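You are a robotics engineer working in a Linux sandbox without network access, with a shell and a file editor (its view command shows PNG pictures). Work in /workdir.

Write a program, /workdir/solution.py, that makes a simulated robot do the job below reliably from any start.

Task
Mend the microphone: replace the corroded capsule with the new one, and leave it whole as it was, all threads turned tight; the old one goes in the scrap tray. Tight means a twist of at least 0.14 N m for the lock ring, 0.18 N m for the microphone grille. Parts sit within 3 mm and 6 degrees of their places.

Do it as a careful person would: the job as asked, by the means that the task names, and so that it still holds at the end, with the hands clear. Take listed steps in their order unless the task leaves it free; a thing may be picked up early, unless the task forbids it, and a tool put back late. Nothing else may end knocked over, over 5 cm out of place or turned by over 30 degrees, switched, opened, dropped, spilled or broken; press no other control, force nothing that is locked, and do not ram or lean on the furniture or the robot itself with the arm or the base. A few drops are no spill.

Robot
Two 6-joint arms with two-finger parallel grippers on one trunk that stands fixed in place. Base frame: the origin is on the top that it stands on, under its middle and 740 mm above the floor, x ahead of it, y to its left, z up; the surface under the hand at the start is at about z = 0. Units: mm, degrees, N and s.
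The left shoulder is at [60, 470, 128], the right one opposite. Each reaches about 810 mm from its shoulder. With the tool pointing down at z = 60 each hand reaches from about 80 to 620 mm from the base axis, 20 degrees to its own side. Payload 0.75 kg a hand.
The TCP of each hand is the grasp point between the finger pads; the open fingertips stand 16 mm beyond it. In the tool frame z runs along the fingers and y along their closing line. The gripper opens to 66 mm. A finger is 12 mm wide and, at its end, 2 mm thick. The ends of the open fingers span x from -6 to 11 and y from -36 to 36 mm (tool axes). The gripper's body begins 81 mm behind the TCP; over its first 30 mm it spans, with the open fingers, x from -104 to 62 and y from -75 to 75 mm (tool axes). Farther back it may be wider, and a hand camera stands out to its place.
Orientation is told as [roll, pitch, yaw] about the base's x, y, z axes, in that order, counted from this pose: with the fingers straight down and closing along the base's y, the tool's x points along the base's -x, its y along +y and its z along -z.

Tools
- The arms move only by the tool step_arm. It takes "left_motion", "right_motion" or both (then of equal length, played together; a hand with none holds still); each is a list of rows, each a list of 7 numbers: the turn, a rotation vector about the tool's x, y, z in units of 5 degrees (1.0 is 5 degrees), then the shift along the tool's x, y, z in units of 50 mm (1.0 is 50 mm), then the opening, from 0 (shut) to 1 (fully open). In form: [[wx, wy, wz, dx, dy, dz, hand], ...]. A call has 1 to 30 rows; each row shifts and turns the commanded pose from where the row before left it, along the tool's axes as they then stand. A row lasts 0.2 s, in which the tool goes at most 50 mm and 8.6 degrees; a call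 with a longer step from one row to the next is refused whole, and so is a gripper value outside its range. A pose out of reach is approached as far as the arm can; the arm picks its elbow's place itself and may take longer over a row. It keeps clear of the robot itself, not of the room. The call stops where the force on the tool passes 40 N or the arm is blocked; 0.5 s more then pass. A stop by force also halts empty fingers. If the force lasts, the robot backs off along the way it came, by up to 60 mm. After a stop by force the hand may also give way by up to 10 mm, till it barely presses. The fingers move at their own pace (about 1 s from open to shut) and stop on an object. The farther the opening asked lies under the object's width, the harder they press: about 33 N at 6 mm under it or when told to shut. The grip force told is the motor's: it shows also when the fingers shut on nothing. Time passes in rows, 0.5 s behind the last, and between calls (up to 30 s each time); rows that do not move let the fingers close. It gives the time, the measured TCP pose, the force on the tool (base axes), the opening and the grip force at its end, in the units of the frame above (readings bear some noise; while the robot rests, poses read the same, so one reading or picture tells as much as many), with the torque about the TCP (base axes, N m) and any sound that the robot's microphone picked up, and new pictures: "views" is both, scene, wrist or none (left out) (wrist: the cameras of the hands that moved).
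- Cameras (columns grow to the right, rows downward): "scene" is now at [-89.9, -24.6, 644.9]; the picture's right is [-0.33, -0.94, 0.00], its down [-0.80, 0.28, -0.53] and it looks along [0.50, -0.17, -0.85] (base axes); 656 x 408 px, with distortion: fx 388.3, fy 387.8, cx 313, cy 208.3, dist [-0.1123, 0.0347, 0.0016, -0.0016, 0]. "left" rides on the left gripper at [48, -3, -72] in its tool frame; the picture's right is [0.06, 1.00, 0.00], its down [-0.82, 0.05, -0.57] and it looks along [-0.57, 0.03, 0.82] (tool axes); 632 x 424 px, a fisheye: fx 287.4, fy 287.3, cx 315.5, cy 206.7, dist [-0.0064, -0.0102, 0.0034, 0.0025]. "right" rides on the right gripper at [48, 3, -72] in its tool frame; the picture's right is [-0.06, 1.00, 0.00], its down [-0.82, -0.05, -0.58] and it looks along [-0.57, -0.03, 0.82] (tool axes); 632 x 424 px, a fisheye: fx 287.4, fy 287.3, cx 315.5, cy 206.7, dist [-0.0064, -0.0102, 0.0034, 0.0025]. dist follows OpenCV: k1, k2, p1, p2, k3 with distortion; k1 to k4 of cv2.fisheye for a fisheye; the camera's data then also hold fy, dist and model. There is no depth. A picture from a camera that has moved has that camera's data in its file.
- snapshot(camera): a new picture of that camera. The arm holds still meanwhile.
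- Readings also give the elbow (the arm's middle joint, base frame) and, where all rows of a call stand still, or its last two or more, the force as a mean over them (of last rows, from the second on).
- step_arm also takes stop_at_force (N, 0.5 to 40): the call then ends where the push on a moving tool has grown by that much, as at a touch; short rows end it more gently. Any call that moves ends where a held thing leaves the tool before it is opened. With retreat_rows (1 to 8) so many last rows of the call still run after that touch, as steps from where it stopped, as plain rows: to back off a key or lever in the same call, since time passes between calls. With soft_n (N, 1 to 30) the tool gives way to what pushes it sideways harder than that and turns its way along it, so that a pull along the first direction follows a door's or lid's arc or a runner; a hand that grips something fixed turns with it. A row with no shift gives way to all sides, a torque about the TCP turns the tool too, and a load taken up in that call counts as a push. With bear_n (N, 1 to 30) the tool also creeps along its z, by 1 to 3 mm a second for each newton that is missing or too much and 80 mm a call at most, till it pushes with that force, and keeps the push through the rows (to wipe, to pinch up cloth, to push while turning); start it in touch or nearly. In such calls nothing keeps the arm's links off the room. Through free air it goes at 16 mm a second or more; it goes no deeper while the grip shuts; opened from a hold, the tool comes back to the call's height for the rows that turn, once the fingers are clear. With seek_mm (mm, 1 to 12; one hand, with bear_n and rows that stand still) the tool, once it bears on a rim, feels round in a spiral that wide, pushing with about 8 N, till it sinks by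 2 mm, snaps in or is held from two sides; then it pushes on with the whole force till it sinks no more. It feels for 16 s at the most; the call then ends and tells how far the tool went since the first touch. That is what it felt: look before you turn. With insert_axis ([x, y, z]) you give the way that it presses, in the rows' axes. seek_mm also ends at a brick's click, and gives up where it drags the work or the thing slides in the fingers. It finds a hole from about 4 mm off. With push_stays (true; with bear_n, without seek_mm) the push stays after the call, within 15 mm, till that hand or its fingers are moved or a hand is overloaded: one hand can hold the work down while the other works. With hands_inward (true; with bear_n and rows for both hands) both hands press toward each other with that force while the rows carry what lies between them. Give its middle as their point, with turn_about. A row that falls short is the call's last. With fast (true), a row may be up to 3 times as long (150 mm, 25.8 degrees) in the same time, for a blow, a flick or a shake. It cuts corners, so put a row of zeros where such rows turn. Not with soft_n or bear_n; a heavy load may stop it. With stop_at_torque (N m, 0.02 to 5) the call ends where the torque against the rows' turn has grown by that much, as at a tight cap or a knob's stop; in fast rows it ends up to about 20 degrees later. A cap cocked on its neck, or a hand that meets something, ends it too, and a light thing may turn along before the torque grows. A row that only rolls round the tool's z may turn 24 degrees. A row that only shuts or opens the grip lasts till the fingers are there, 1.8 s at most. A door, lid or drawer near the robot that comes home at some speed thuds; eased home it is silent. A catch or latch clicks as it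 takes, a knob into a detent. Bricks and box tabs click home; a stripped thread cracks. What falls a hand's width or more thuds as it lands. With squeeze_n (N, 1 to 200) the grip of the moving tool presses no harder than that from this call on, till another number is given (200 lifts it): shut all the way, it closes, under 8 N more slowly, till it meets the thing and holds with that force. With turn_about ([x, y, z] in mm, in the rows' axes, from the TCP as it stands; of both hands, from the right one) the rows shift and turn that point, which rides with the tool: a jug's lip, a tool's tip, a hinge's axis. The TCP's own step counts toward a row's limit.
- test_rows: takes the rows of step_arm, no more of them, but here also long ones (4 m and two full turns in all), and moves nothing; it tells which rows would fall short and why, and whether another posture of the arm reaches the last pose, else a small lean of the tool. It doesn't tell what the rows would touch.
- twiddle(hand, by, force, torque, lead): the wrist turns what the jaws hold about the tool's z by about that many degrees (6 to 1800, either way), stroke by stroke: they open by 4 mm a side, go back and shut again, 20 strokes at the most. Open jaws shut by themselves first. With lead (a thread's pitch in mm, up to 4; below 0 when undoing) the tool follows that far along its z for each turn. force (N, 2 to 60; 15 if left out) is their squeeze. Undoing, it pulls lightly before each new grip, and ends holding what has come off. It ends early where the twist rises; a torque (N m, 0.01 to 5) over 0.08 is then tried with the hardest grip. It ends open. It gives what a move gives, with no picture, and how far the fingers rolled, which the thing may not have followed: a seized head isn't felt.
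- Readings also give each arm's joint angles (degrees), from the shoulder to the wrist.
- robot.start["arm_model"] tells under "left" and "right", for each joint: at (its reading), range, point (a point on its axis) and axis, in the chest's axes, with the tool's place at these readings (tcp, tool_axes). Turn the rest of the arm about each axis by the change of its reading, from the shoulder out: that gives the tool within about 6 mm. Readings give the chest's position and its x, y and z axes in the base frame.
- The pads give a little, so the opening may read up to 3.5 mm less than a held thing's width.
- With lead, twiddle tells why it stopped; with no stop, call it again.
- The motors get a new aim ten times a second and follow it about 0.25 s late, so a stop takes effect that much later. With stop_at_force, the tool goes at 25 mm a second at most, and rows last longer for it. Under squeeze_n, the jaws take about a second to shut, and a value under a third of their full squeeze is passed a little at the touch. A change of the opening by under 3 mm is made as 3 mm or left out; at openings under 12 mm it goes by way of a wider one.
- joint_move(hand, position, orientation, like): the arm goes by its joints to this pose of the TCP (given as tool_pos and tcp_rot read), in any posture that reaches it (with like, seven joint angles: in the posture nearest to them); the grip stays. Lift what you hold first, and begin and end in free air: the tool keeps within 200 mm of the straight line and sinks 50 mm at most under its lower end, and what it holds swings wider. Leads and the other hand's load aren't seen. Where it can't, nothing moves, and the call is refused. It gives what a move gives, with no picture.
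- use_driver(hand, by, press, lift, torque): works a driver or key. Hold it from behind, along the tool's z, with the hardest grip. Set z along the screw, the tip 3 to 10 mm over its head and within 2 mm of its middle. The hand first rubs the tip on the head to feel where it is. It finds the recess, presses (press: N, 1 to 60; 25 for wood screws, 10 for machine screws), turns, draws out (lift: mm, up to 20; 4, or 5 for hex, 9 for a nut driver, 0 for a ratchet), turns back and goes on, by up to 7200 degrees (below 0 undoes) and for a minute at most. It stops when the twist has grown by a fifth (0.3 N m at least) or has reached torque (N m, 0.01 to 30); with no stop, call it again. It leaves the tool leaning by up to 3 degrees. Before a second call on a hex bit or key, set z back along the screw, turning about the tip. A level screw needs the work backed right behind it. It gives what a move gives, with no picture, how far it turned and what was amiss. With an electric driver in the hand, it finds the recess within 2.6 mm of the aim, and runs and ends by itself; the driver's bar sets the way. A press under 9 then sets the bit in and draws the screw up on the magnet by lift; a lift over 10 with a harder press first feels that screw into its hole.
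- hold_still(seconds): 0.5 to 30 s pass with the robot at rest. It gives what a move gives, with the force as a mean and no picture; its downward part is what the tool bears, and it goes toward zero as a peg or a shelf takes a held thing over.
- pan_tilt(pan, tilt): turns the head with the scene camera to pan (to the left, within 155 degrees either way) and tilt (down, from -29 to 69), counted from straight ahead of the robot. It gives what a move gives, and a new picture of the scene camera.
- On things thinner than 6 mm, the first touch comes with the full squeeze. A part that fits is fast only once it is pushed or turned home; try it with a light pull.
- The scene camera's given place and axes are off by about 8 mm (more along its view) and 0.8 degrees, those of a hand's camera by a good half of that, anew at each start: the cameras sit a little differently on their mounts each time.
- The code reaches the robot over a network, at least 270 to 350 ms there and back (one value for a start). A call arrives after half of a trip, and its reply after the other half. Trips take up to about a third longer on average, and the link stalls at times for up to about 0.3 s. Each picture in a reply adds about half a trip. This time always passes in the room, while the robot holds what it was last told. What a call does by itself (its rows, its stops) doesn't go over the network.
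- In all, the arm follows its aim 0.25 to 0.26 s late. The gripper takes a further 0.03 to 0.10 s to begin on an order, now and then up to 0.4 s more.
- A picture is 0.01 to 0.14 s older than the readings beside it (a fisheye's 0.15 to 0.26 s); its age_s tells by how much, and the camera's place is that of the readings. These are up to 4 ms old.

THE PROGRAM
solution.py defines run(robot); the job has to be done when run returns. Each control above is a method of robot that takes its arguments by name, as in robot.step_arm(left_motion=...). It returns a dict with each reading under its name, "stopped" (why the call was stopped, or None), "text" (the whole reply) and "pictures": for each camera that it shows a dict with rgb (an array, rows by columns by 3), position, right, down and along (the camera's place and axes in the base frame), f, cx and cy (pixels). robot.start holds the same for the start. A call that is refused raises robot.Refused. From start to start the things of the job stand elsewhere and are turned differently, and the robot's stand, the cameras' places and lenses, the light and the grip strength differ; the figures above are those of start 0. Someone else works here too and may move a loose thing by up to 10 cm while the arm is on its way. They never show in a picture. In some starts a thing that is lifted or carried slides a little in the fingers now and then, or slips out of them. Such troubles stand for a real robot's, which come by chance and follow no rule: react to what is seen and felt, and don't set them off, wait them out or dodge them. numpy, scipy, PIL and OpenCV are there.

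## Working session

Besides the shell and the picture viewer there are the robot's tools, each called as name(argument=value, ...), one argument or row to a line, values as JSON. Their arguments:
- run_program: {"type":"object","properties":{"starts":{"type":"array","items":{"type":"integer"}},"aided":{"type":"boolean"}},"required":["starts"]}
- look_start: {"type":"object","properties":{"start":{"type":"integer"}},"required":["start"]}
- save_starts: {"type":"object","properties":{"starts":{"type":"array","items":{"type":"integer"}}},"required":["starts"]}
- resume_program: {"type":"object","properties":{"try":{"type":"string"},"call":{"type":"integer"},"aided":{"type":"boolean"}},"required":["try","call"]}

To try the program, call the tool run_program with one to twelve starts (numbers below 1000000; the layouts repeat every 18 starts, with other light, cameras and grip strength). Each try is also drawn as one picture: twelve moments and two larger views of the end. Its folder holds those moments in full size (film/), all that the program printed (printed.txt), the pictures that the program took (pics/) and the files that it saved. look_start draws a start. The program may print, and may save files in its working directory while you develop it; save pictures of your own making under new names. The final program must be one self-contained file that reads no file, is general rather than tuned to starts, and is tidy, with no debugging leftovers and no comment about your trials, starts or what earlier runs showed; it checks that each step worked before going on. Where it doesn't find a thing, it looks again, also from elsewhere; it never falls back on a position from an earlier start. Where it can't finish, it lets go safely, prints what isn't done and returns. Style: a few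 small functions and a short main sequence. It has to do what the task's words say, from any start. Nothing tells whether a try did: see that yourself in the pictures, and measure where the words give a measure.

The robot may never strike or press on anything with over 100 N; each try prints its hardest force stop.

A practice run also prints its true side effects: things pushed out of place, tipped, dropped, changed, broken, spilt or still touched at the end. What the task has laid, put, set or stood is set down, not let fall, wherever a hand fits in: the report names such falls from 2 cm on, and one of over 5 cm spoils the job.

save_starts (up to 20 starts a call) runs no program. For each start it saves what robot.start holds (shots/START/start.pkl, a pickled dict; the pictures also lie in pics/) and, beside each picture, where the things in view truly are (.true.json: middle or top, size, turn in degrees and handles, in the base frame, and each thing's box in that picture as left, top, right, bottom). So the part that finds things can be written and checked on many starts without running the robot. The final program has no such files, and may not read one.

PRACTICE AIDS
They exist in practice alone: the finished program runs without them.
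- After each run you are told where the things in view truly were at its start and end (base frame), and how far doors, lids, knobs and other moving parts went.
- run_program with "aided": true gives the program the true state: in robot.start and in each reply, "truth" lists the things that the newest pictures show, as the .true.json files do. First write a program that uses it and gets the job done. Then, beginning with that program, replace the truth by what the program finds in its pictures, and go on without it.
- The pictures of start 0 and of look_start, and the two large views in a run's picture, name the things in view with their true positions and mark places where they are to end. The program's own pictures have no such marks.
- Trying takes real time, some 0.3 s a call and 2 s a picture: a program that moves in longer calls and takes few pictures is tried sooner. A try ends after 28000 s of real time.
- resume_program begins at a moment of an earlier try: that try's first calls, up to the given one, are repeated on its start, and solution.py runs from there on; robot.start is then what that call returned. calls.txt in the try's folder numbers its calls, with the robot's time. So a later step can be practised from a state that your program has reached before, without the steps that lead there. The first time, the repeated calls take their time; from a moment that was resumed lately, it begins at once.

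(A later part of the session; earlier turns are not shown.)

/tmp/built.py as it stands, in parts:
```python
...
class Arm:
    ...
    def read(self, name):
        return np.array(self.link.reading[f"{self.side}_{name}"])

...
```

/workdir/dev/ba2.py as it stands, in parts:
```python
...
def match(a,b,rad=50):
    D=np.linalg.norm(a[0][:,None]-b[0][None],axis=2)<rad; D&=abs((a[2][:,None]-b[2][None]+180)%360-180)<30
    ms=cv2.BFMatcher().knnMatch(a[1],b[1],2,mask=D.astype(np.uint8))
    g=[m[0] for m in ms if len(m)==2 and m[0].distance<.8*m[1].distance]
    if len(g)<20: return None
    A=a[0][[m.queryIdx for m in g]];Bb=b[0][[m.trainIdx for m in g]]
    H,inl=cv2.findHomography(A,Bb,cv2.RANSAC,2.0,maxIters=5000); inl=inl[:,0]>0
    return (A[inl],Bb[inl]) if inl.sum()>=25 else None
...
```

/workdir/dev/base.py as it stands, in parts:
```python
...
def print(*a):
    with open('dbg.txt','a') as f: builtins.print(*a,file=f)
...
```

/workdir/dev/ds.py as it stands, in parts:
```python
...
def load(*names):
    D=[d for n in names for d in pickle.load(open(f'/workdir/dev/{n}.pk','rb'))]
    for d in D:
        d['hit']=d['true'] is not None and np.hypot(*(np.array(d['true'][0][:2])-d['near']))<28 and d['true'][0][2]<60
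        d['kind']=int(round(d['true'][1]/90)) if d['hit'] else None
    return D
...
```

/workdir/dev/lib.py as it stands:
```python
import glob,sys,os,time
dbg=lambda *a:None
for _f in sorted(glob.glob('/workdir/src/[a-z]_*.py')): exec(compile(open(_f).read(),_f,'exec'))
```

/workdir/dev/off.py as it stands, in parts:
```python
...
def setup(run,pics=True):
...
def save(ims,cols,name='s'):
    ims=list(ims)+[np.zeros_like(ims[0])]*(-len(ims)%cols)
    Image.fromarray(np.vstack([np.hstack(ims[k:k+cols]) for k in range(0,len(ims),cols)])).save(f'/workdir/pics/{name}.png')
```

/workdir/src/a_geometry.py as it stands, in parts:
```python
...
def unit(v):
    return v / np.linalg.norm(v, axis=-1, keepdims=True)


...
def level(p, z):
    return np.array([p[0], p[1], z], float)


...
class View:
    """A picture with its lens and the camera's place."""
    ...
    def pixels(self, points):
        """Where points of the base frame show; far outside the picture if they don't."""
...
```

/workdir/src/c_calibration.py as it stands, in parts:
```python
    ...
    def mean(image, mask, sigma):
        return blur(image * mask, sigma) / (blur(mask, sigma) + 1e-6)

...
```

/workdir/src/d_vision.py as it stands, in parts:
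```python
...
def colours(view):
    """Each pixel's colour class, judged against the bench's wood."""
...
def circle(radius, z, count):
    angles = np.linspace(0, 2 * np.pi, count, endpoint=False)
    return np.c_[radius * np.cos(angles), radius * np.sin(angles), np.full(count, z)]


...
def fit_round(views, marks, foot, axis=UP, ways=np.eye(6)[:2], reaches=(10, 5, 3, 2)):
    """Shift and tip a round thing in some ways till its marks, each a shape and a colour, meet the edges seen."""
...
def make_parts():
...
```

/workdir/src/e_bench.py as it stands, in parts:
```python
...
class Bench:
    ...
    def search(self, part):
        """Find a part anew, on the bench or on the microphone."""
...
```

```bash
cd /workdir && cat > /tmp/rs.py <<'E'
import glob,re,numpy as np,collections
out=collections.defaultdict(lambda:([],[]))
for f in glob.glob('runs/035_*/dbg.txt')+glob.glob('runs/034_*/dbg.txt'):
    for l in open(f):
        m=re.match(r'REST (\w+) .*est (\S+) \[(.*?)\] .*true \(\[(.*?)\]',l)
        if m and '035' in f:
            e=np.array(m[3].split(),float); t=np.array(m[4].split(','),float)
            out[m[1]][int(np.linalg.norm((e-t)[:2])>20)].append(float(m[2]))
for k,(a,b) in out.items(): print(k,'true',sorted(a),'\n   false',sorted(b)[::-1][:15])
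E
python /tmp/rs.py; grep -n "DROP new" -A60 runs/035_start23/dbg.txt | grep -E "blob|REST|fixt" | cut -c1-200; echo;  grep -n "DROP lock" -A80 runs/035_start33/dbg.txt | grep -E "blob|REST|fixt" | cut -c1-200
```

```text
lock true [0.34, 0.71, 0.74, 1.39, 1.86, 1.9, 1.92, 1.93] 
   false [0.38, 0.33, -0.19]
old true [0.26, 0.59, 0.62, 0.63, 0.63, 0.63, 0.63, 0.63, 0.65, 0.66, 0.69, 0.76, 0.81, 0.84, 1.22, 1.32, 1.47] 
   false [-0.11]
grille true [1.29, 1.43] 
   false [0.73, 0.73, 0.72, 0.72, 0.72, 0.7, 0.69, 0.69, 0.68, 0.68, 0.67, 0.66, 0.64, 0.48, 0.18]
new true [0.14, 0.2, 0.84, 0.85, 0.87, 0.96, 0.98, 1.0, 1.03, 1.05, 1.07, 1.08, 1.08, 1.08, 1.08, 1.12, 1.12, 1.12, 1.12, 1.13, 1.13, 1.14, 1.17, 1.17, 1.17, 1.17, 1.19, 1.19, 1.2, 1.2, 1.23, 1.23, 1.23, 1.25, 1.26, 1.27, 1.34, 1.38, 1.4, 1.46, 1.48] 
   false [0.47, 0.44, 0.21, 0.01, -0.03, -0.06, -0.1, -0.17]
foam true [1.24, 1.27, 1.66, 1.84, 1.94] 
   false [0.45, 0.43, 0.16]
124-fixtures [164.  -4.   0.] 0.875363 [ 272. -196.    0.] 0.80322266
125-   blob [56. 40.  0.] 0.9011948
131-fixtures [164.  -4.   0.] 0.8541873 [ 272. -192.    0.] 0.75680244
132-   blob [56. 40.  0.] 0.6633469
133-   blob [ 120. -136.    0.] 0.2780798
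138-REST new capsule 293 3 near [ 120. -136.] est 0.47 [ 106.44 -129.77   10.12] [ 0.  0. -1.] true ([53.0, 44.0, 13.0], 96)
140-   blob [148. 100.   0.] 0.116277836
145-REST new capsule 306 3 near [148. 100.] est 0.01 [161.76  69.5    7.51] [ 0.  0. -1.] true ([53.0, 44.0, 13.0], 96)
147-   blob [ 152. -104.    0.] 0.10288137
152-REST new capsule 319 3 near [ 152. -104.] est 0.44 [ 121.04 -133.58   15.33] [ 0.  0. -1.] true ([53.0, 44.0, 13.0], 96)
154-   blob [168. -72.   0.] 0.086875446

102-REST lock ring 217 3 near [ 239.65 -220.01] est -0.19 [ 220.73 -238.93    5.31] [ 0.  0. -1.] true ([313.0, -180.0, 23.0], 134)
104-fixtures [196. -12.   0.] 0.87859255 [ 276. -180.    0.] 0.82262975
105-   blob [ 316. -180.    0.] 0.5006661
110-REST lock ring 237 3 near [ 316. -180.] est 0.74 [ 314.87 -179.48   11.16] [0. 0. 1.] true ([313.0, -180.0, 23.0], 134)
117-fixtures [196. -12.   0.] 0.91863495 [ 276. -180.    0.] 0.78969854
118-   blob [ 316. -180.    0.] 0.38187605
123-REST lock ring 273 3 near [ 316. -180.] est 0.71 [ 315.18 -179.59   12.58] [0. 0. 1.] true ([313.0, -180.0, 23.0], 134)
125-   blob [156. 140.   0.] 0.16886653
130-REST lock ring 286 3 near [156. 140.] est 0.38 [151.04 148.96  26.76] [-0.71  0.71  0.  ] true ([313.0, -180.0, 23.0], 134)
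132-   blob [ 324. -220.    0.] 0.13520971
137-REST lock ring 299 3 near [ 324. -220.] est 0.34 [ 318.11 -184.56   21.6 ] [-0.66  0.75  0.  ] true ([313.0, -180.0, 23.0], 134)
139-   blob [ 172. -240.    0.] 0.13154864
144-REST lock ring 311 3 near [ 172. -240.] est 0.33 [ 163.09 -243.7    13.55] [0. 0. 1.] true ([313.0, -180.0, 23.0], 134)
146-   blob [ 256. -420.    0.] 0.101905465
151-REST lock ring 324 3 near [ 256. -420.] est -0.26 [ 226. -450.   18.] [-0.34 -0.94  0.  ] true None
```

```bash
cd /workdir && grep -A60 "DROP new" runs/035_start19/dbg.txt | grep -E "REST|^ +\[" | head -5 | cut -c1-220; grep -A60 "DROP new" runs/035_start21/dbg.txt | grep -E "REST|^ +\[" | head -8| cut -c1-220; cat dev/fake.py
```

```text
      [222] 261_left M[215,49,60]-121 N[113,350,13]-92/96 F[100,142,15]-152 R[286,208,16]-118 G[-54,246,26]56/90 O[247,-134,22]-142
      [227] 267_left M[215,49,60]-121 N[113,350,13]-92/96 F[100,142,15]-152 R[286,208,16]-118 G[-54,246,26]56/90 O[247,-134,22]-142
      [231] 271_left M[215,49,60]-121 N[113,350,13]-92/96 F[100,142,15]-152 R[286,208,16]-118 G[-54,246,26]56/90 O[247,-134,22]-142
      [235] 275_left M[215,49,60]-121 N[113,350,13]-92/96 F[100,142,15]-152 G[-54,246,26]56/90 O[247,-134,22]-142
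REST new capsule 235 3 near [136.79 216.5 ] est -0.1 [103.81 185.2    4.86] [ 0.  0. -1.] true ([113.0, 350.0, 13.0], 96)
      [248] 289_left M[151,38,60]-67 N[-20,360,13]95/96 F[233,209,24]-46 G[297,110,26]127/90 O[168,-94,22]-74
      [252] 293_left M[151,38,60]-67 N[-20,360,13]97/96 F[233,209,24]-46 G[297,110,26]127/90 O[168,-94,22]-74
      [256] 298_left M[151,38,60]-67 N[-20,360,13]99/96 F[233,209,24]-46 R[88,182,7]-59 G[297,110,26]127/90 O[168,-94,22]-74
      [260] 302_left M[151,38,60]-67 N[-20,360,13]101/96 F[233,209,24]-46 R[88,182,7]-59 G[297,110,26]127/90 O[168,-94,22]-74
REST new capsule 260 3 near [172.6  273.94] est -0.17 [156.78 296.81  35.26] [ 0.  0. -1.] true ([-20.0, 360.0, 13.0], 96)
      [271] 314_left M[151,38,60]-67 N[-20,360,12]105/96 F[233,209,24]-46 R[88,182,7]-59 G[297,110,26]127/90 O[168,-94,22]-74
      [273] 316_left M[151,38,60]-67 N[-20,360,12]105/96 F[233,209,24]-46 R[88,182,7]-59 G[297,110,26]127/90 O[168,-94,22]-74
      [275] 318_left M[151,38,60]-67 N[-20,360,12]105/96 F[233,209,24]-46 R[88,182,7]-59 G[297,110,26]127/90 O[168,-94,22]-74
# planning check without a robot: random rest poses
from off import *
import lib
lib.dbg=lambda *a:None
rng=np.random.default_rng(0); tot={}
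for run in sys.argv[2:]:
    log,arms,views=setup(run,())
    class Rb: start=fat(log[0][2])
    b=Bench(Rb); b.arms=arms
    b.survey=lambda poses:views[:18]; lib.calibrate=lambda *a:0
    b.start(); grille,foam,ring,old,new=b.parts
    s,new.foot,new.axis=rest_pose(sorted(views[:18],key=lambda v:np.linalg.norm(v.place-new.foot))[:6],new,new.foot,[0,8.5,11])
    def go(part,goal):
        out=[]
        for _ in range(5):
            if part.mounted: part.foot=level(b.mic,part.seat)
            g=goal(); arm,sl,f,a=plan_carry(b,part,g); out.append(f'{arm.side[0]}{np.degrees(np.arctan2(sl.axis[0],-sl.axis[2])):.0f}@{f[0]:.0f},{f[1]:.0f}'); part.foot,part.axis,part.mounted=f,a,apart(f,b.mic)<20
            if f is g: return out
        raise Unfinished('loop '+' '.join(out))
    o=[go(p,lambda:next(b.free_spots(b.nearest_arms(b.mic)[:1],p,b.mic))) for p in (grille,foam,ring)]+[go(old,lambda:level(b.tray,4)),go(new,lambda:level(b.mic,109))]
    print(run,b.mic[:2],b.tray[:2],o,[p.foot[:2] for p in (grille,foam,ring)])
    for p in (foam,grille,ring,new):
        keep=p.foot,p.axis,p.mounted
        for _ in range(int(sys.argv[1])):
            while True:
                c=np.array([rng.uniform(70,340),rng.uniform(-300,300),0])
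                if all(apart(c,at)>r+p.radius for at,r,_ in b.obstacles(p)): break
            k=rng.integers(4); a=rng.uniform(0,6.28); ax=[UP,-UP][k] if k<2 else np.array([np.cos(a),np.sin(a),0])
            p.mounted=False; p.axis=ax; p.foot=level(c,p.height/2 if ax[2] else p.radius)-ax*p.height/2; t=time.time()
            try: r=len(go(p,lambda:level(b.mic,p.seat)))
            except (Unfinished,Setback) as e: r='fail'; print('   ',p.name,c[:2].round(),ax,str(e)[:90],'gap',min((round(apart(c,at)-r_-p.radius),r_,round(top)) for at,r_,top in b.obstacles(p)),round(time.time()-t,1))
            tot[r]=tot.get(r,0)+1
        p.foot,p.axis,p.mounted=keep
print(tot)
```

```bash
cd /workdir && grep -A100 "DROP new" runs/035_start19/dbg.txt | grep -E "^ +\[" | sed -n 6,9p | cut -c1-60; python - <<'E'
from PIL import Image
import numpy as np,glob
a=[f for f in sorted(glob.glob('runs/035_start19/pics/*_left.png'))][-3:-1]
b=[f for f in sorted(glob.glob('runs/035_start21/pics/*_left.png'))][-3:-1]
Image.fromarray(np.vstack([np.hstack([np.array(Image.open(f)) for f in x]) for x in (a,b)])).save('pics/s.png')
E
```

```text
      [248] 290_left M[215,49,60]-121 N[113,350,13]-92/96 F[
      [250] 292_left M[215,49,60]-121 N[113,350,13]-92/96 F[
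      [252] 294_left M[215,49,60]-121 N[113,350,13]-92/96 F[
      [253] 295_left M[215,49,60]-121 N[113,350,13]-92/96 F[
```

View /workdir/pics/s.png

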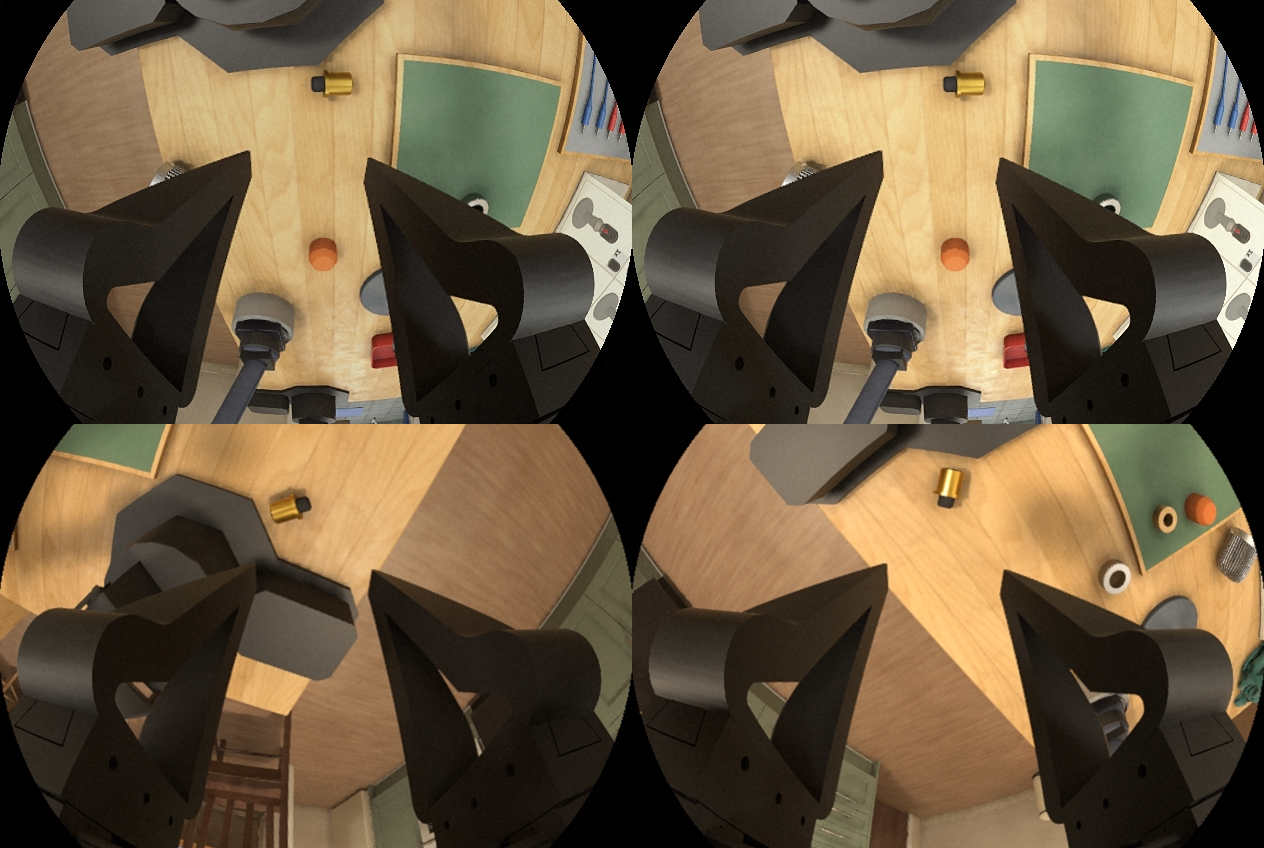

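```bash
cd /workdir && cat > /tmp/pl.py <<'E'
import sys; sys.path.insert(0,'/workdir/dev')
from off import *
log,arms,views=setup('035_start21')
ims=[]
sel=[v for v in views if v.arm.side=='left' and v.n in (271,273,275,248,256)]+[views[4],views[5],views[8]]
for v in sel:
    im=v.rgb.copy()
    for c,r,z,col in (((60,470),110,0,(0,255,0)),((60,470),110,15,(0,255,255)),((60,470),62,90,(255,0,0)),((60,470),62,15,(255,0,0)),((0,0),40,0,(0,255,0)),((0,0),40,40,(0,255,255)),((0,0),25,120,(255,0,255)),((0,0),25,250,(255,0,255))):
        for u in v.pixels(circle(r,z,60)+[*c,0]): cv2.circle(im,tuple(np.round(u).astype(int)),1,col,-1)
    ims.append(im)
save(ims[:8],2)
E
python /tmp/pl.py
```

```text
(no output)
```

View /workdir/pics/s.png

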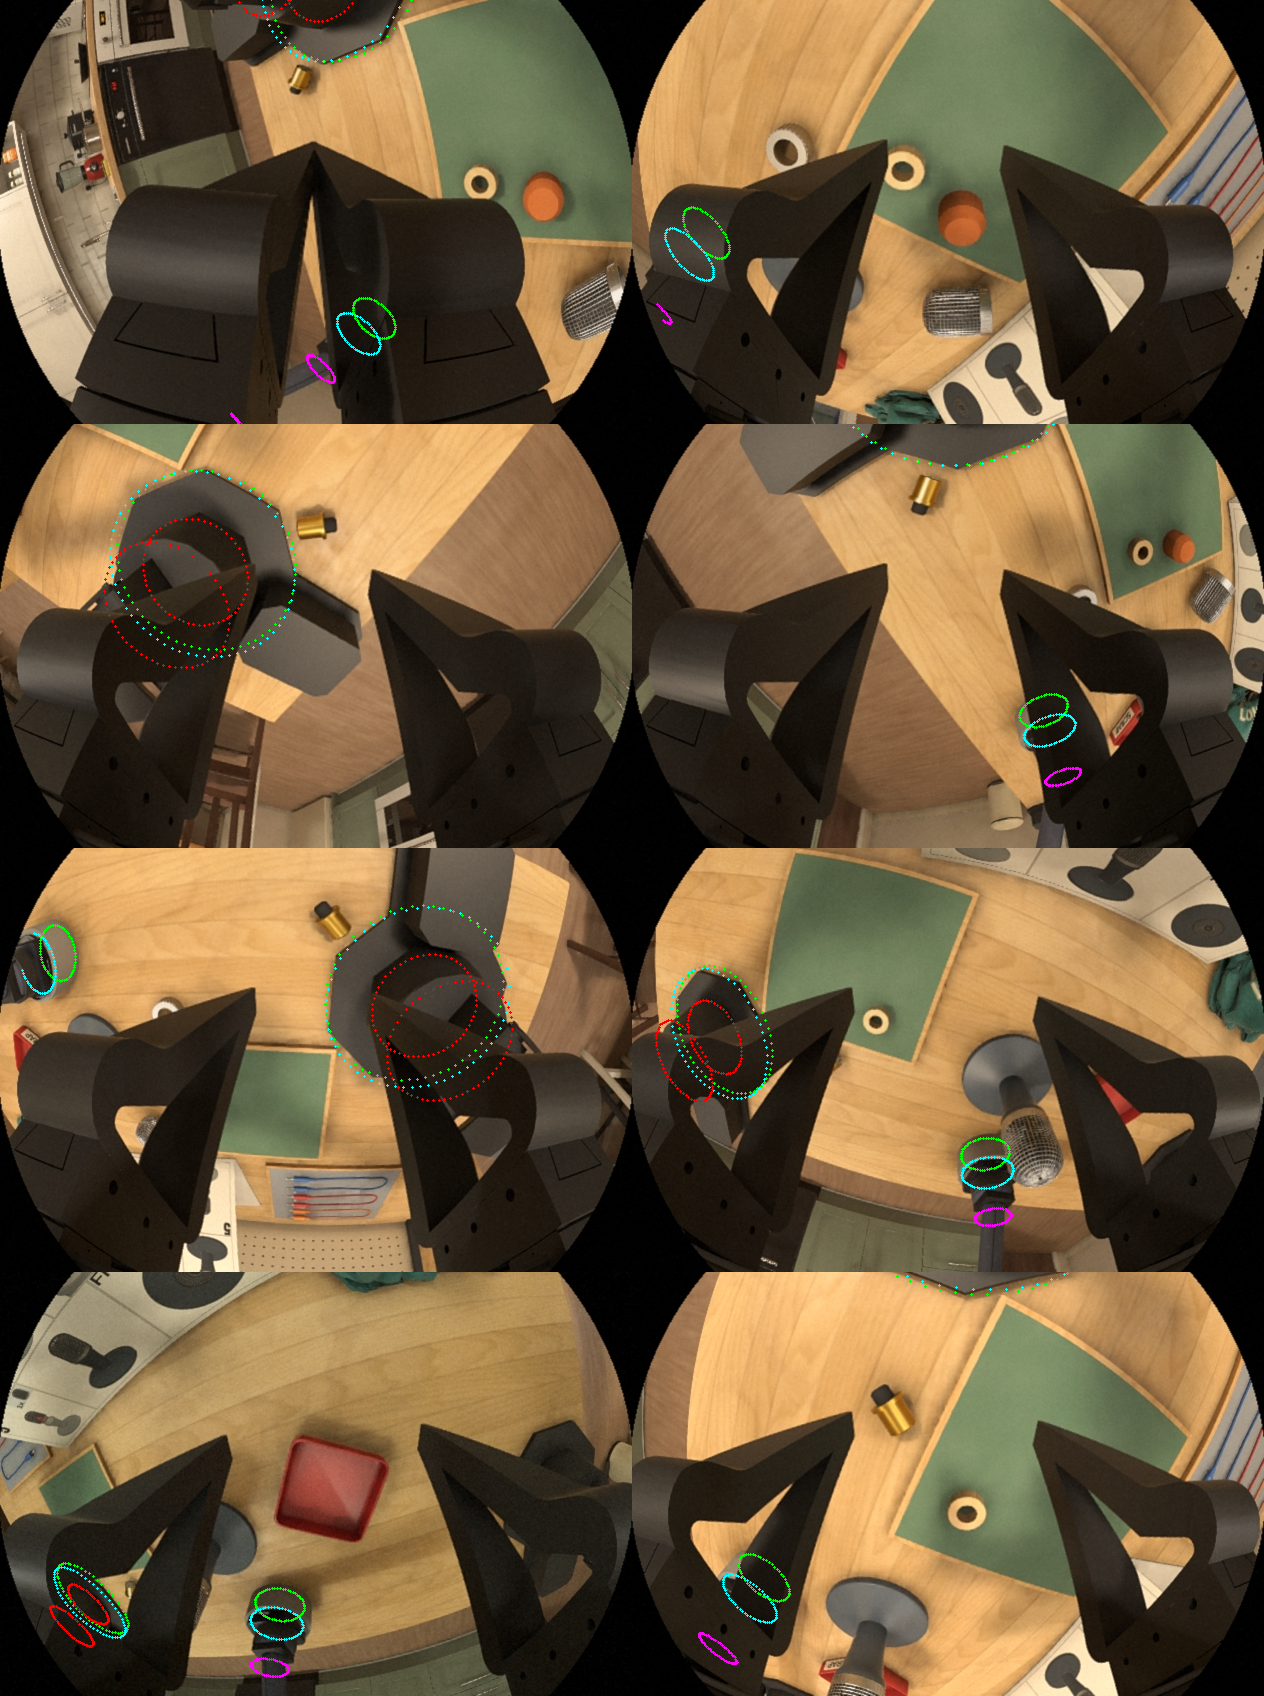

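```bash
cd /workdir && grep -n "DROP old" -A90 runs/035_start27/dbg.txt | grep -v "setback t=" | cut -c1-110 | sed -n 36,62p; python - <<'E'
from PIL import Image
import numpy as np,glob
fs=sorted(glob.glob('runs/035_start27/pics/*_right.png'))[-4:]
print(fs)
Image.fromarray(np.vstack([np.hstack([np.array(Image.open(f)) for f in x]) for x in (fs[:2],fs[2:])])).save('pics/s.png')
E
```

```text
123-REST old capsule 244 3 near [ 150.8  -174.77] est 0.81 [ 153.05 -157.44   17.83] [0. 0. 1.] true ([150.0, 
124-   inspect old capsule [ 150.8  -174.77    0.29] -> 0.81 [ 153.05 -157.44   -0.42] [0. 0. 1.]
125-CARRY old capsule right -15 [ 153.05 -157.44   -0.42] [0. 0. 1.] -> [ 140. -260.    4.] [0. 0. 1.]
126-      [248] 288_right M[152,-82,60]-86 N[117,33,18]-14 F[293,-38,15]-116 R[232,-178,7]-37 G[289,-138,34]-4
127-   part old capsule score 0.6 [ 153.07 -152.9    36.08] [ 0.  0. -1.] moved [0.02 4.55]
128-SETBACK the old capsule isn't where it was
131-      [252] 293_right M[152,-82,60]-86 N[117,33,18]-14 F[293,-38,15]-116 R[232,-178,7]-37 G[289,-138,34]-4
132-      [256] 297_right M[152,-82,60]-86 N[117,33,18]-14 F[293,-38,15]-116 R[232,-178,7]-37 G[289,-138,34]-4
133-      [260] 301_right M[152,-82,60]-86 N[117,33,18]-14 F[293,-38,15]-116 R[232,-178,7]-37 G[289,-138,34]-4
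134-   rest old capsule 0.59 0.38 0.01 0.02 -0.01 -0.00
135-REST old capsule 260 3 near [ 153.05 -157.44] est 0.59 [ 152.61 -157.89   19.04] [0. 0. 1.] true ([150.0, 
136-   inspect old capsule [ 153.05 -157.44   -0.42] -> 0.59 [ 152.61 -157.89    0.79] [0. 0. 1.]
137-CARRY old capsule right -15 [ 152.61 -157.89    0.79] [0. 0. 1.] -> [ 140. -260.    4.] [0. 0. 1.]
138-      [264] 305_right M[152,-82,60]-86 N[117,33,18]-14 F[293,-38,15]-116 R[232,-178,7]-37 G[289,-138,34]-4
139-   part old capsule score 0.66 [ 153.77 -153.84   37.29] [ 0.  0. -1.] moved [1.16 4.05]
140-SETBACK the old capsule isn't where it was
143-      [268] 310_right M[152,-82,60]-86 N[117,33,18]-14 F[293,-38,15]-116 R[232,-178,7]-37 G[289,-138,34]-4
144-      [272] 314_right M[152,-82,60]-86 N[117,33,18]-14 F[293,-38,15]-116 R[232,-178,7]-37 G[289,-138,34]-4
145-      [276] 318_right M[152,-82,60]-86 N[117,33,18]-14 F[293,-38,15]-116 R[232,-178,7]-37 G[289,-138,34]-4
146-   rest old capsule 0.63 0.42 0.24 0.19 0.17 0.17
147-REST old capsule 276 3 near [ 152.61 -157.89] est 0.63 [ 152.43 -157.96   18.91] [0. 0. 1.] true ([150.0, 
148-   inspect old capsule [ 152.61 -157.89    0.79] -> 0.63 [ 152.43 -157.96    0.66] [0. 0. 1.]
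149-CARRY old capsule right -15 [ 152.43 -157.96    0.66] [0. 0. 1.] -> [ 140. -260.    4.] [0. 0. 1.]
150-      [280] 322_right M[152,-82,60]-86 N[117,33,18]-14 F[293,-38,15]-116 R[232,-178,7]-37 G[289,-138,34]-4
151-   part old capsule score 0.66 [ 153.59 -154.19   37.16] [ 0.  0. -1.] moved [1.16 3.76]
152-SETBACK the old capsule isn't where it was
155-      [284] 327_right M[152,-82,60]-86 N[117,33,18]-14 F[293,-38,15]-116 R[232,-178,7]-37 G[289,-138,34]-4
['runs/035_start27/pics/444_right.png', 'runs/035_start27/pics/448_right.png', 'runs/035_start27/pics/453_right.png', 'runs/035_start27/pics/457_right.png']
```

View /workdir/pics/s.png

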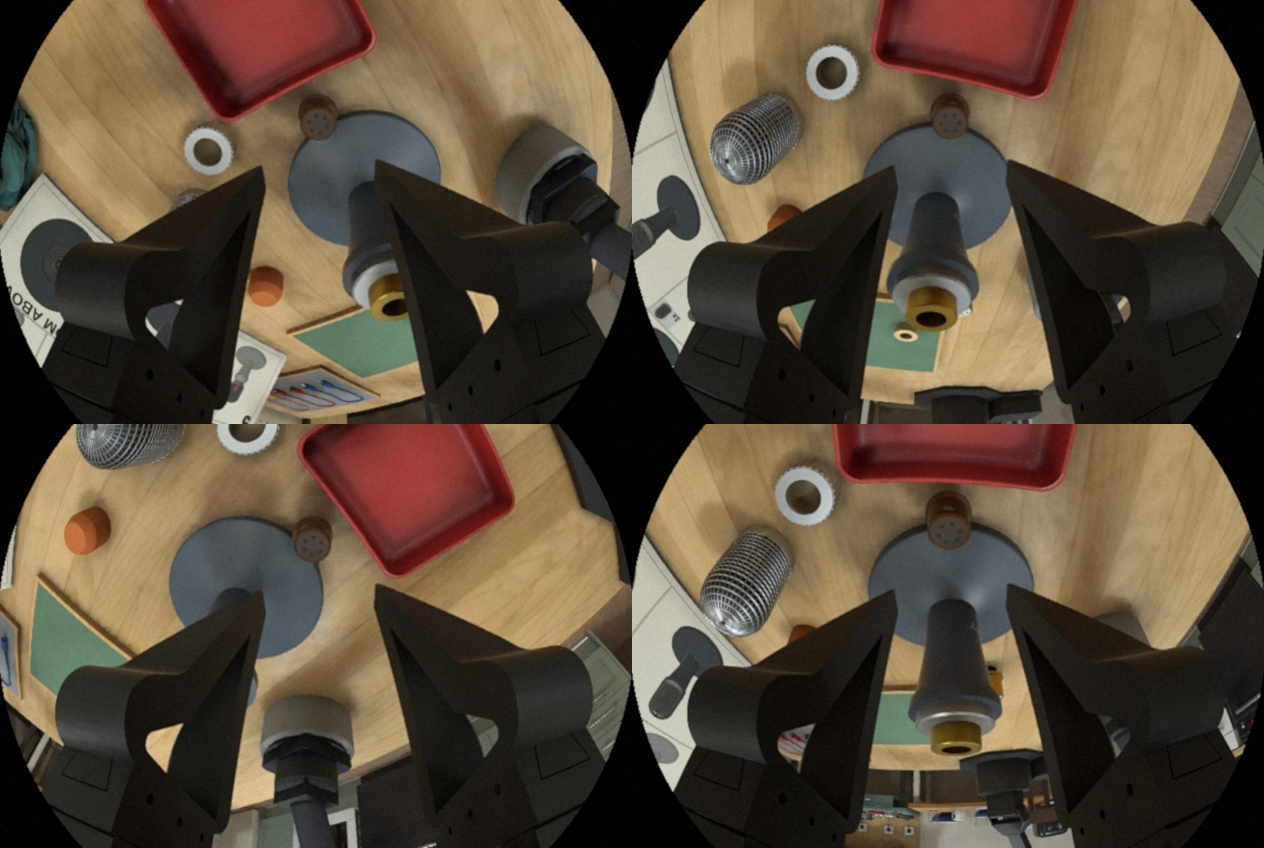

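```bash
cd /workdir && cat > dev/margins.py <<'E'
import glob,re,sys,numpy as np,collections
out=collections.defaultdict(list)
for run in sys.argv[1:]:
  for f in glob.glob(f'/workdir/runs/{run}_*/dbg.txt'):
    s=f.split('start')[1].split('/')[0]
    for l in open(f):
        if m:=re.match(r'   mounted (\D+) 0 likeness (\S+) edges (\S+)',l): out['mounted like '+m[1]].append((float(m[2]),s)); out['mounted edge '+m[1]].append((float(m[3]),s))
        if m:=re.match(r'   part (\D+) score (\S+)',l): out['part '+m[1]].append((float(m[2]),s))
        if m:=re.match(r'   inspect (\D+) \[.*-> (\S+)',l): out['inspect '+m[1]].append((float(m[2]),s))
        if m:=re.match(r'   mic .* (\S+)$',l): out['mic'].append((float(m[1]),s))
        if m:=re.match(r'fixtures \[.*?\] (\S+) \[.*?\] (\S+)',l): out['fix mic'].append((round(float(m[1]),2),s)); out['fix tray'].append((round(float(m[2]),2),s))
for k,v in sorted(out.items()):
    v=sorted(v); print(f'{k:28s} n={len(v):4d} med {v[len(v)//2][0]:.2f} low',' '.join(f'{a}({s})' for a,s in v[:7]))
E
python dev/margins.py 033 035
```

```text
fix mic                      n=  78 med 0.85 low 0.64(25) 0.65(25) 0.65(25) 0.66(25) 0.66(25) 0.66(25) 0.66(25)
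fix tray                     n=  78 med 0.81 low 0.54(17) 0.59(13) 0.62(4) 0.64(14) 0.65(4) 0.66(11) 0.66(27)
inspect foam sock            n=   9 med 1.24 low 0.16(20) 0.32(33) 0.43(33) 0.45(18) 1.24(20) 1.27(20) 1.66(20)
inspect grille               n=  20 med 0.69 low -0.13(18) 0.04(19) 0.18(21) 0.48(18) 0.64(18) 0.66(18) 0.67(18)
inspect lock ring            n=  15 med 0.38 low -0.26(33) -0.2(26) -0.2(26) -0.19(33) 0.31(26) 0.33(33) 0.34(33)
inspect new capsule          n=  81 med 0.50 low -0.22(16) -0.22(2) -0.22(2) -0.17(21) -0.1(19) -0.07(2) -0.06(30)
inspect old capsule          n=  28 med 0.63 low -0.11(27) 0.26(21) 0.43(10) 0.43(15) 0.43(4) 0.43(8) 0.45(17)
mic                          n= 518 med 0.72 low 0.08(25) 0.24(25) 0.25(25) 0.25(25) 0.25(25) 0.26(25) 0.26(25)
mounted edge foam sock       n=  39 med 0.86 low 0.0(20) 0.25(20) 0.53(16) 0.55(10) 0.69(27) 0.7(11) 0.75(11)
mounted edge grille          n=  34 med 0.48 low 0.37(21) 0.38(15) 0.38(19) 0.4(13) 0.4(20) 0.41(11) 0.42(17)
mounted edge lock ring       n=  39 med 0.65 low 0.23(26) 0.25(26) 0.28(33) 0.28(33) 0.58(17) 0.59(14) 0.59(20)
mounted edge new capsule     n=  18 med 1.00 low 0.2(20) 0.2(23) 0.23(23) 0.24(2) 0.48(0) 0.48(18) 0.49(6)
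mounted edge old capsule     n=  19 med 0.76 low 0.57(21) 0.58(10) 0.58(27) 0.61(6) 0.63(23) 0.64(18) 0.72(0)
mounted like foam sock       n=  39 med 0.81 low -0.29(20) 0.73(10) 0.73(16) 0.75(18) 0.76(20) 0.77(0) 0.78(23)
mounted like grille          n=  34 med 0.59 low 0.48(14) 0.49(26) 0.5(8) 0.51(13) 0.51(19) 0.51(4) 0.53(23)
mounted like lock ring       n=  39 med 0.94 low 0.63(33) 0.66(33) 0.69(26) 0.71(26) 0.85(11) 0.88(4) 0.89(0)
mounted like new capsule     n=  18 med 0.32 low 0.1(23) 0.15(23) 0.17(2) 0.23(10) 0.23(20) 0.26(11) 0.3(15)
mounted like old capsule     n=  19 med 0.30 low 0.21(6) 0.24(4) 0.25(27) 0.27(15) 0.28(18) 0.29(0) 0.29(13)
part foam sock               n=  25 med 1.79 low 1.14(20) 1.17(20) 1.22(20) 1.39(20) 1.41(18) 1.46(20) 1.65(27)
part grille                  n=  23 med 0.97 low 0.34(18) 0.34(18) 0.57(18) 0.79(18) 0.82(18) 0.82(18) 0.84(18)
part lock ring               n=   9 med 1.93 low 1.79(30) 1.81(30) 1.88(18) 1.91(20) 1.93(30) 1.95(20) 1.96(18)
part new capsule             n=  21 med 1.22 low -0.24(18) 0.63(21) 0.65(30) 0.66(30) 0.7(18) 0.83(30) 1.0(18)
part old capsule             n=  18 med 0.63 low 0.57(27) 0.58(27) 0.59(27) 0.6(27) 0.6(27) 0.61(27) 0.63(27)
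```

```bash
cd /workdir && grep -B2 -A2 "mounted new capsule 0" runs/033_start0/dbg.txt runs/033_start6/dbg.txt runs/035_start18/dbg.txt | cut -c1-170
```

```text
runs/033_start0/dbg.txt-      [212] 249_left M[270,-6,60]-70 N[270,-6,127]-139 F[144,-76,15]-49 R[102,-152,7]-79 G[105,10,26]45/90 O[227,-192,22]-80
runs/033_start0/dbg.txt-   mic [267.07  -6.54] moved [-0.05 -0.02] 0.8
runs/033_start0/dbg.txt:   mounted new capsule 0 likeness 0.6 edges 0.48 [ 0.61  0.35 -0.7 ]
runs/033_start0/dbg.txt-CARRY lock ring right 0 [  99.72 -153.01    0.  ] [0. 0. 1.] -> [267.07  -6.54 114.7 ] [0. 0. 1.]
runs/033_start0/dbg.txt-      [216] 254_right M[270,-6,60]-70 N[270,-6,127]-139 F[144,-76,15]-49 R[102,-152,7]-79 G[105,10,26]45/90 O[227,-192,22]-80
--
runs/033_start6/dbg.txt-      [234] 272_left M[300,-15,60]-75 N[300,-15,127]-92 F[305,-245,15]-107 R[266,-320,7]-118 G[160,-48,34]-26 O[193,-180,22]-76
runs/033_start6/dbg.txt-   mic [297.7  -16.25] moved [-0.05 -0.16] 0.82
runs/033_start6/dbg.txt:   mounted new capsule 0 likeness 0.63 edges 0.49 [-0.01 -0.01 -0.93]
runs/033_start6/dbg.txt-CARRY lock ring right 0 [ 262.82 -320.97    0.  ] [0. 0. 1.] -> [297.7  -16.25 114.7 ] [0. 0. 1.]
runs/033_start6/dbg.txt-      [238] 276_right M[300,-15,60]-75 N[300,-15,127]-92 F[305,-245,15]-107 R[266,-320,7]-118 G[160,-48,34]-26 O[193,-180,22]-76
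--
runs/035_start18/dbg.txt-      [390] 440_left M[275,-6,60]-74 N[275,-6,127]86 F[120,-149,15]-68 R[301,-278,7]-104 G[152,-85,34]6 O[227,-192,22]-84
runs/035_start18/dbg.txt-   mic [272.07  -6.24] moved [0.01 0.07] 0.82
runs/035_start18/dbg.txt:   mounted new capsule 0 likeness 0.6 edges 0.48 [ 1.    0.57 -1.77]
runs/035_start18/dbg.txt-CARRY lock ring right 0 [ 299.15 -276.94   -0.6 ] [0. 0. 1.] -> [272.07  -6.24 114.7 ] [0. 0. 1.]
runs/035_start18/dbg.txt-      [394] 444_right M[275,-6,60]-74 N[275,-6,127]86 F[120,-149,15]-68 R[301,-278,7]-104 G[152,-85,34]6 O[227,-192,22]-84
```

```bash
cd /workdir && python - <<'E'
from PIL import Image
import numpy as np,glob
fs=['runs/033_start0/pics/249_left.png','runs/033_start6/pics/272_left.png']
Image.fromarray(np.hstack([np.array(Image.open(f)) for f in fs])).save('pics/s.png')
E
```

```text
(no output)
```

View /workdir/pics/s.png

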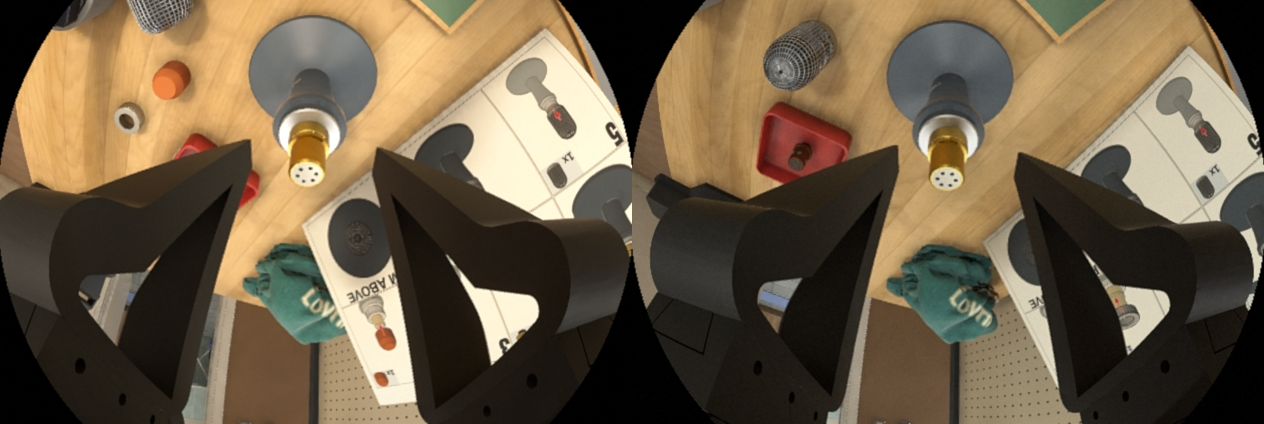

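```bash
cd /workdir && cat > /tmp/mk.py <<'E'
import sys,re,glob; sys.path.insert(0,'/workdir/dev')
from off import *
out=[]
for run in sys.argv[2:]:
    txt=open(f'/workdir/runs/{run}/dbg.txt').read()
    items=re.findall(r'\[(\d+)\] \S+ (M.*)\n   mic \[(.*?)\] .*\n   mounted (old|new) capsule 0',txt)
    log,arms,views=setup(run,pics=[int(i[0]) for i in items])
    for n,tr,mic,name in items:
        v=[v for v in views if v.n==int(n)][0]
        on=bool(re.search(('O' if name=='old' else 'N')+r'\[[-\d]+,[-\d]+,12\d\]',tr))
        colours(v); arm=v.arm; v.arm=None; v.lens=None; v.smooth=None
        q,f,_=fit_round([v],FOOT,np.r_[np.array(mic.split(),float),0]); out.append((run,name,on,v,f))
pickle.dump([(a,b,c,v.__dict__,f) for a,b,c,v,f in out],open(sys.argv[1],'wb'))
E
ls -d runs/033_* | xargs -n1 basename | tr '\n' ' '; (python /tmp/mk.py /tmp/cap1.pk $(ls -d runs/033_* | xargs -n1 basename) & python /tmp/mk.py /tmp/cap2.pk $(ls -d runs/035_* | xargs -n1 basename); wait) 2>&1 | tail
```

```text
033_start0 033_start10 033_start11 033_start13 033_start14 033_start15 033_start16 033_start17 033_start2 033_start4 033_start6 033_start8 
```

```bash
cd /workdir && cat > /tmp/ev.py <<'E'
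import sys; sys.path.insert(0,'/workdir/dev')
from off import *
np.set_printoptions(precision=2,suppress=True,linewidth=200)
D=pickle.load(open('/tmp/cap1.pk','rb'))+pickle.load(open('/tmp/cap2.pk','rb'))
P=dict(zip(('old','new'),make_parts()[3:]))
for name in P:
  c=P[name].colour
  for tag,marks in (('top',[([(9,36.5)],GREY)]),('top any',[([(9,36.5)],None)]),('top9.5',[([(9.5,36.5)],GREY)]),('body',[([(11,14),(11,36)],c)]),('body13',[([(13,11),(13,14),(11,36)],c)]),('rim',[([(11,36)],None)])):
    res={True:[],False:[]}; offs=[]
    for run,n,on,d,mic in D:
        if n!=name: continue
        v=View.__new__(View); v.__dict__=d; foot=level(mic,109)
        ways=np.c_[[unit(np.cross(UP,foot-v.place)),UP],np.zeros((2,3))]
        q,f,_=fit_round([v],marks,foot,ways=ways,reaches=(6,3,2)); res[on].append(round(q,2))
        if on: offs.append(f[2]-109)
    print(name,tag,sorted(res[True]),sorted(res[False]),'z',np.round([np.min(offs),np.mean(offs),np.max(offs)],1))
E
python /tmp/ev.py | sed 's/np.float64(\([^)]*\))/\1/g'
```

```text
old top [0.52, 0.57, 0.59, 0.61, 0.62, 0.62, 0.64, 0.75, 0.75, 0.75, 0.78, 0.8, 0.82, 0.82, 0.83, 0.85, 0.89, 0.92, 0.94] [] z [-2.1 -0.3  1.6]
old top any [0.39, 0.42, 0.42, 0.44, 0.45, 0.46, 0.47, 0.47, 0.52, 0.53, 0.54, 0.55, 0.55, 0.56, 0.59, 0.6, 0.6, 0.65, 0.74] [] z [-0.5  2.1  5. ]
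old top9.5 [0.4, 0.49, 0.55, 0.55, 0.57, 0.59, 0.62, 0.62, 0.64, 0.65, 0.68, 0.68, 0.72, 0.72, 0.74, 0.78, 0.83, 0.86, 0.87] [] z [-2.6 -0.3  1.2]
old body [0.15, 0.22, 0.23, 0.23, 0.24, 0.25, 0.25, 0.25, 0.28, 0.29, 0.3, 0.31, 0.32, 0.33, 0.35, 0.37, 0.37, 0.38, 0.43] [] z [-19.1 -10.6  -0.2]
old body13 [0.13, 0.19, 0.27, 0.28, 0.29, 0.29, 0.31, 0.32, 0.32, 0.33, 0.34, 0.37, 0.38, 0.38, 0.41, 0.41, 0.43, 0.49, 0.55] [] z [-3.9 -0.5  4.3]
old rim [0.57, 0.59, 0.6, 0.64, 0.65, 0.68, 0.68, 0.68, 0.72, 0.72, 0.73, 0.74, 0.75, 0.78, 0.78, 0.82, 0.83, 0.83, 0.86] [] z [-2.7 -1.6 -0.4]
new top [0.48, 0.48, 0.5, 0.79, 1.0, 1.0, 1.0, 1.0, 1.0, 1.0, 1.0, 1.0, 1.0, 1.0] [0.2, 0.2, 0.23, 0.23] z [-1.8  0.2  3. ]
new top any [0.43, 0.48, 0.51, 0.78, 0.99, 1.0, 1.0, 1.0, 1.0, 1.0, 1.0, 1.0, 1.0, 1.0] [0.32, 0.32, 0.35, 0.41] z [-1.8  0.2  3. ]
new top9.5 [0.47, 0.48, 0.49, 0.5, 0.56, 0.62, 0.68, 0.72, 0.73, 0.76, 0.91, 0.92, 0.97, 0.97] [0.18, 0.23, 0.24, 0.28] z [-2.9 -0.5  1.7]
new body [0.18, 0.26, 0.26, 0.28, 0.28, 0.28, 0.28, 0.29, 0.29, 0.32, 0.35, 0.42, 0.42, 0.45] [0.43, 0.54, 0.57, 0.62] z [-17.8 -10.   -3.8]
new body13 [0.18, 0.21, 0.22, 0.22, 0.24, 0.24, 0.27, 0.29, 0.29, 0.29, 0.32, 0.33, 0.38, 0.43] [0.36, 0.37, 0.39, 0.41] z [-3.5  0.6  5.7]
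new rim [0.38, 0.42, 0.48, 0.51, 0.52, 0.54, 0.56, 0.56, 0.56, 0.58, 0.59, 0.6, 0.62, 0.68] [0.44, 0.51, 0.54, 0.58] z [-5.5 -2.9 -0.3]
```

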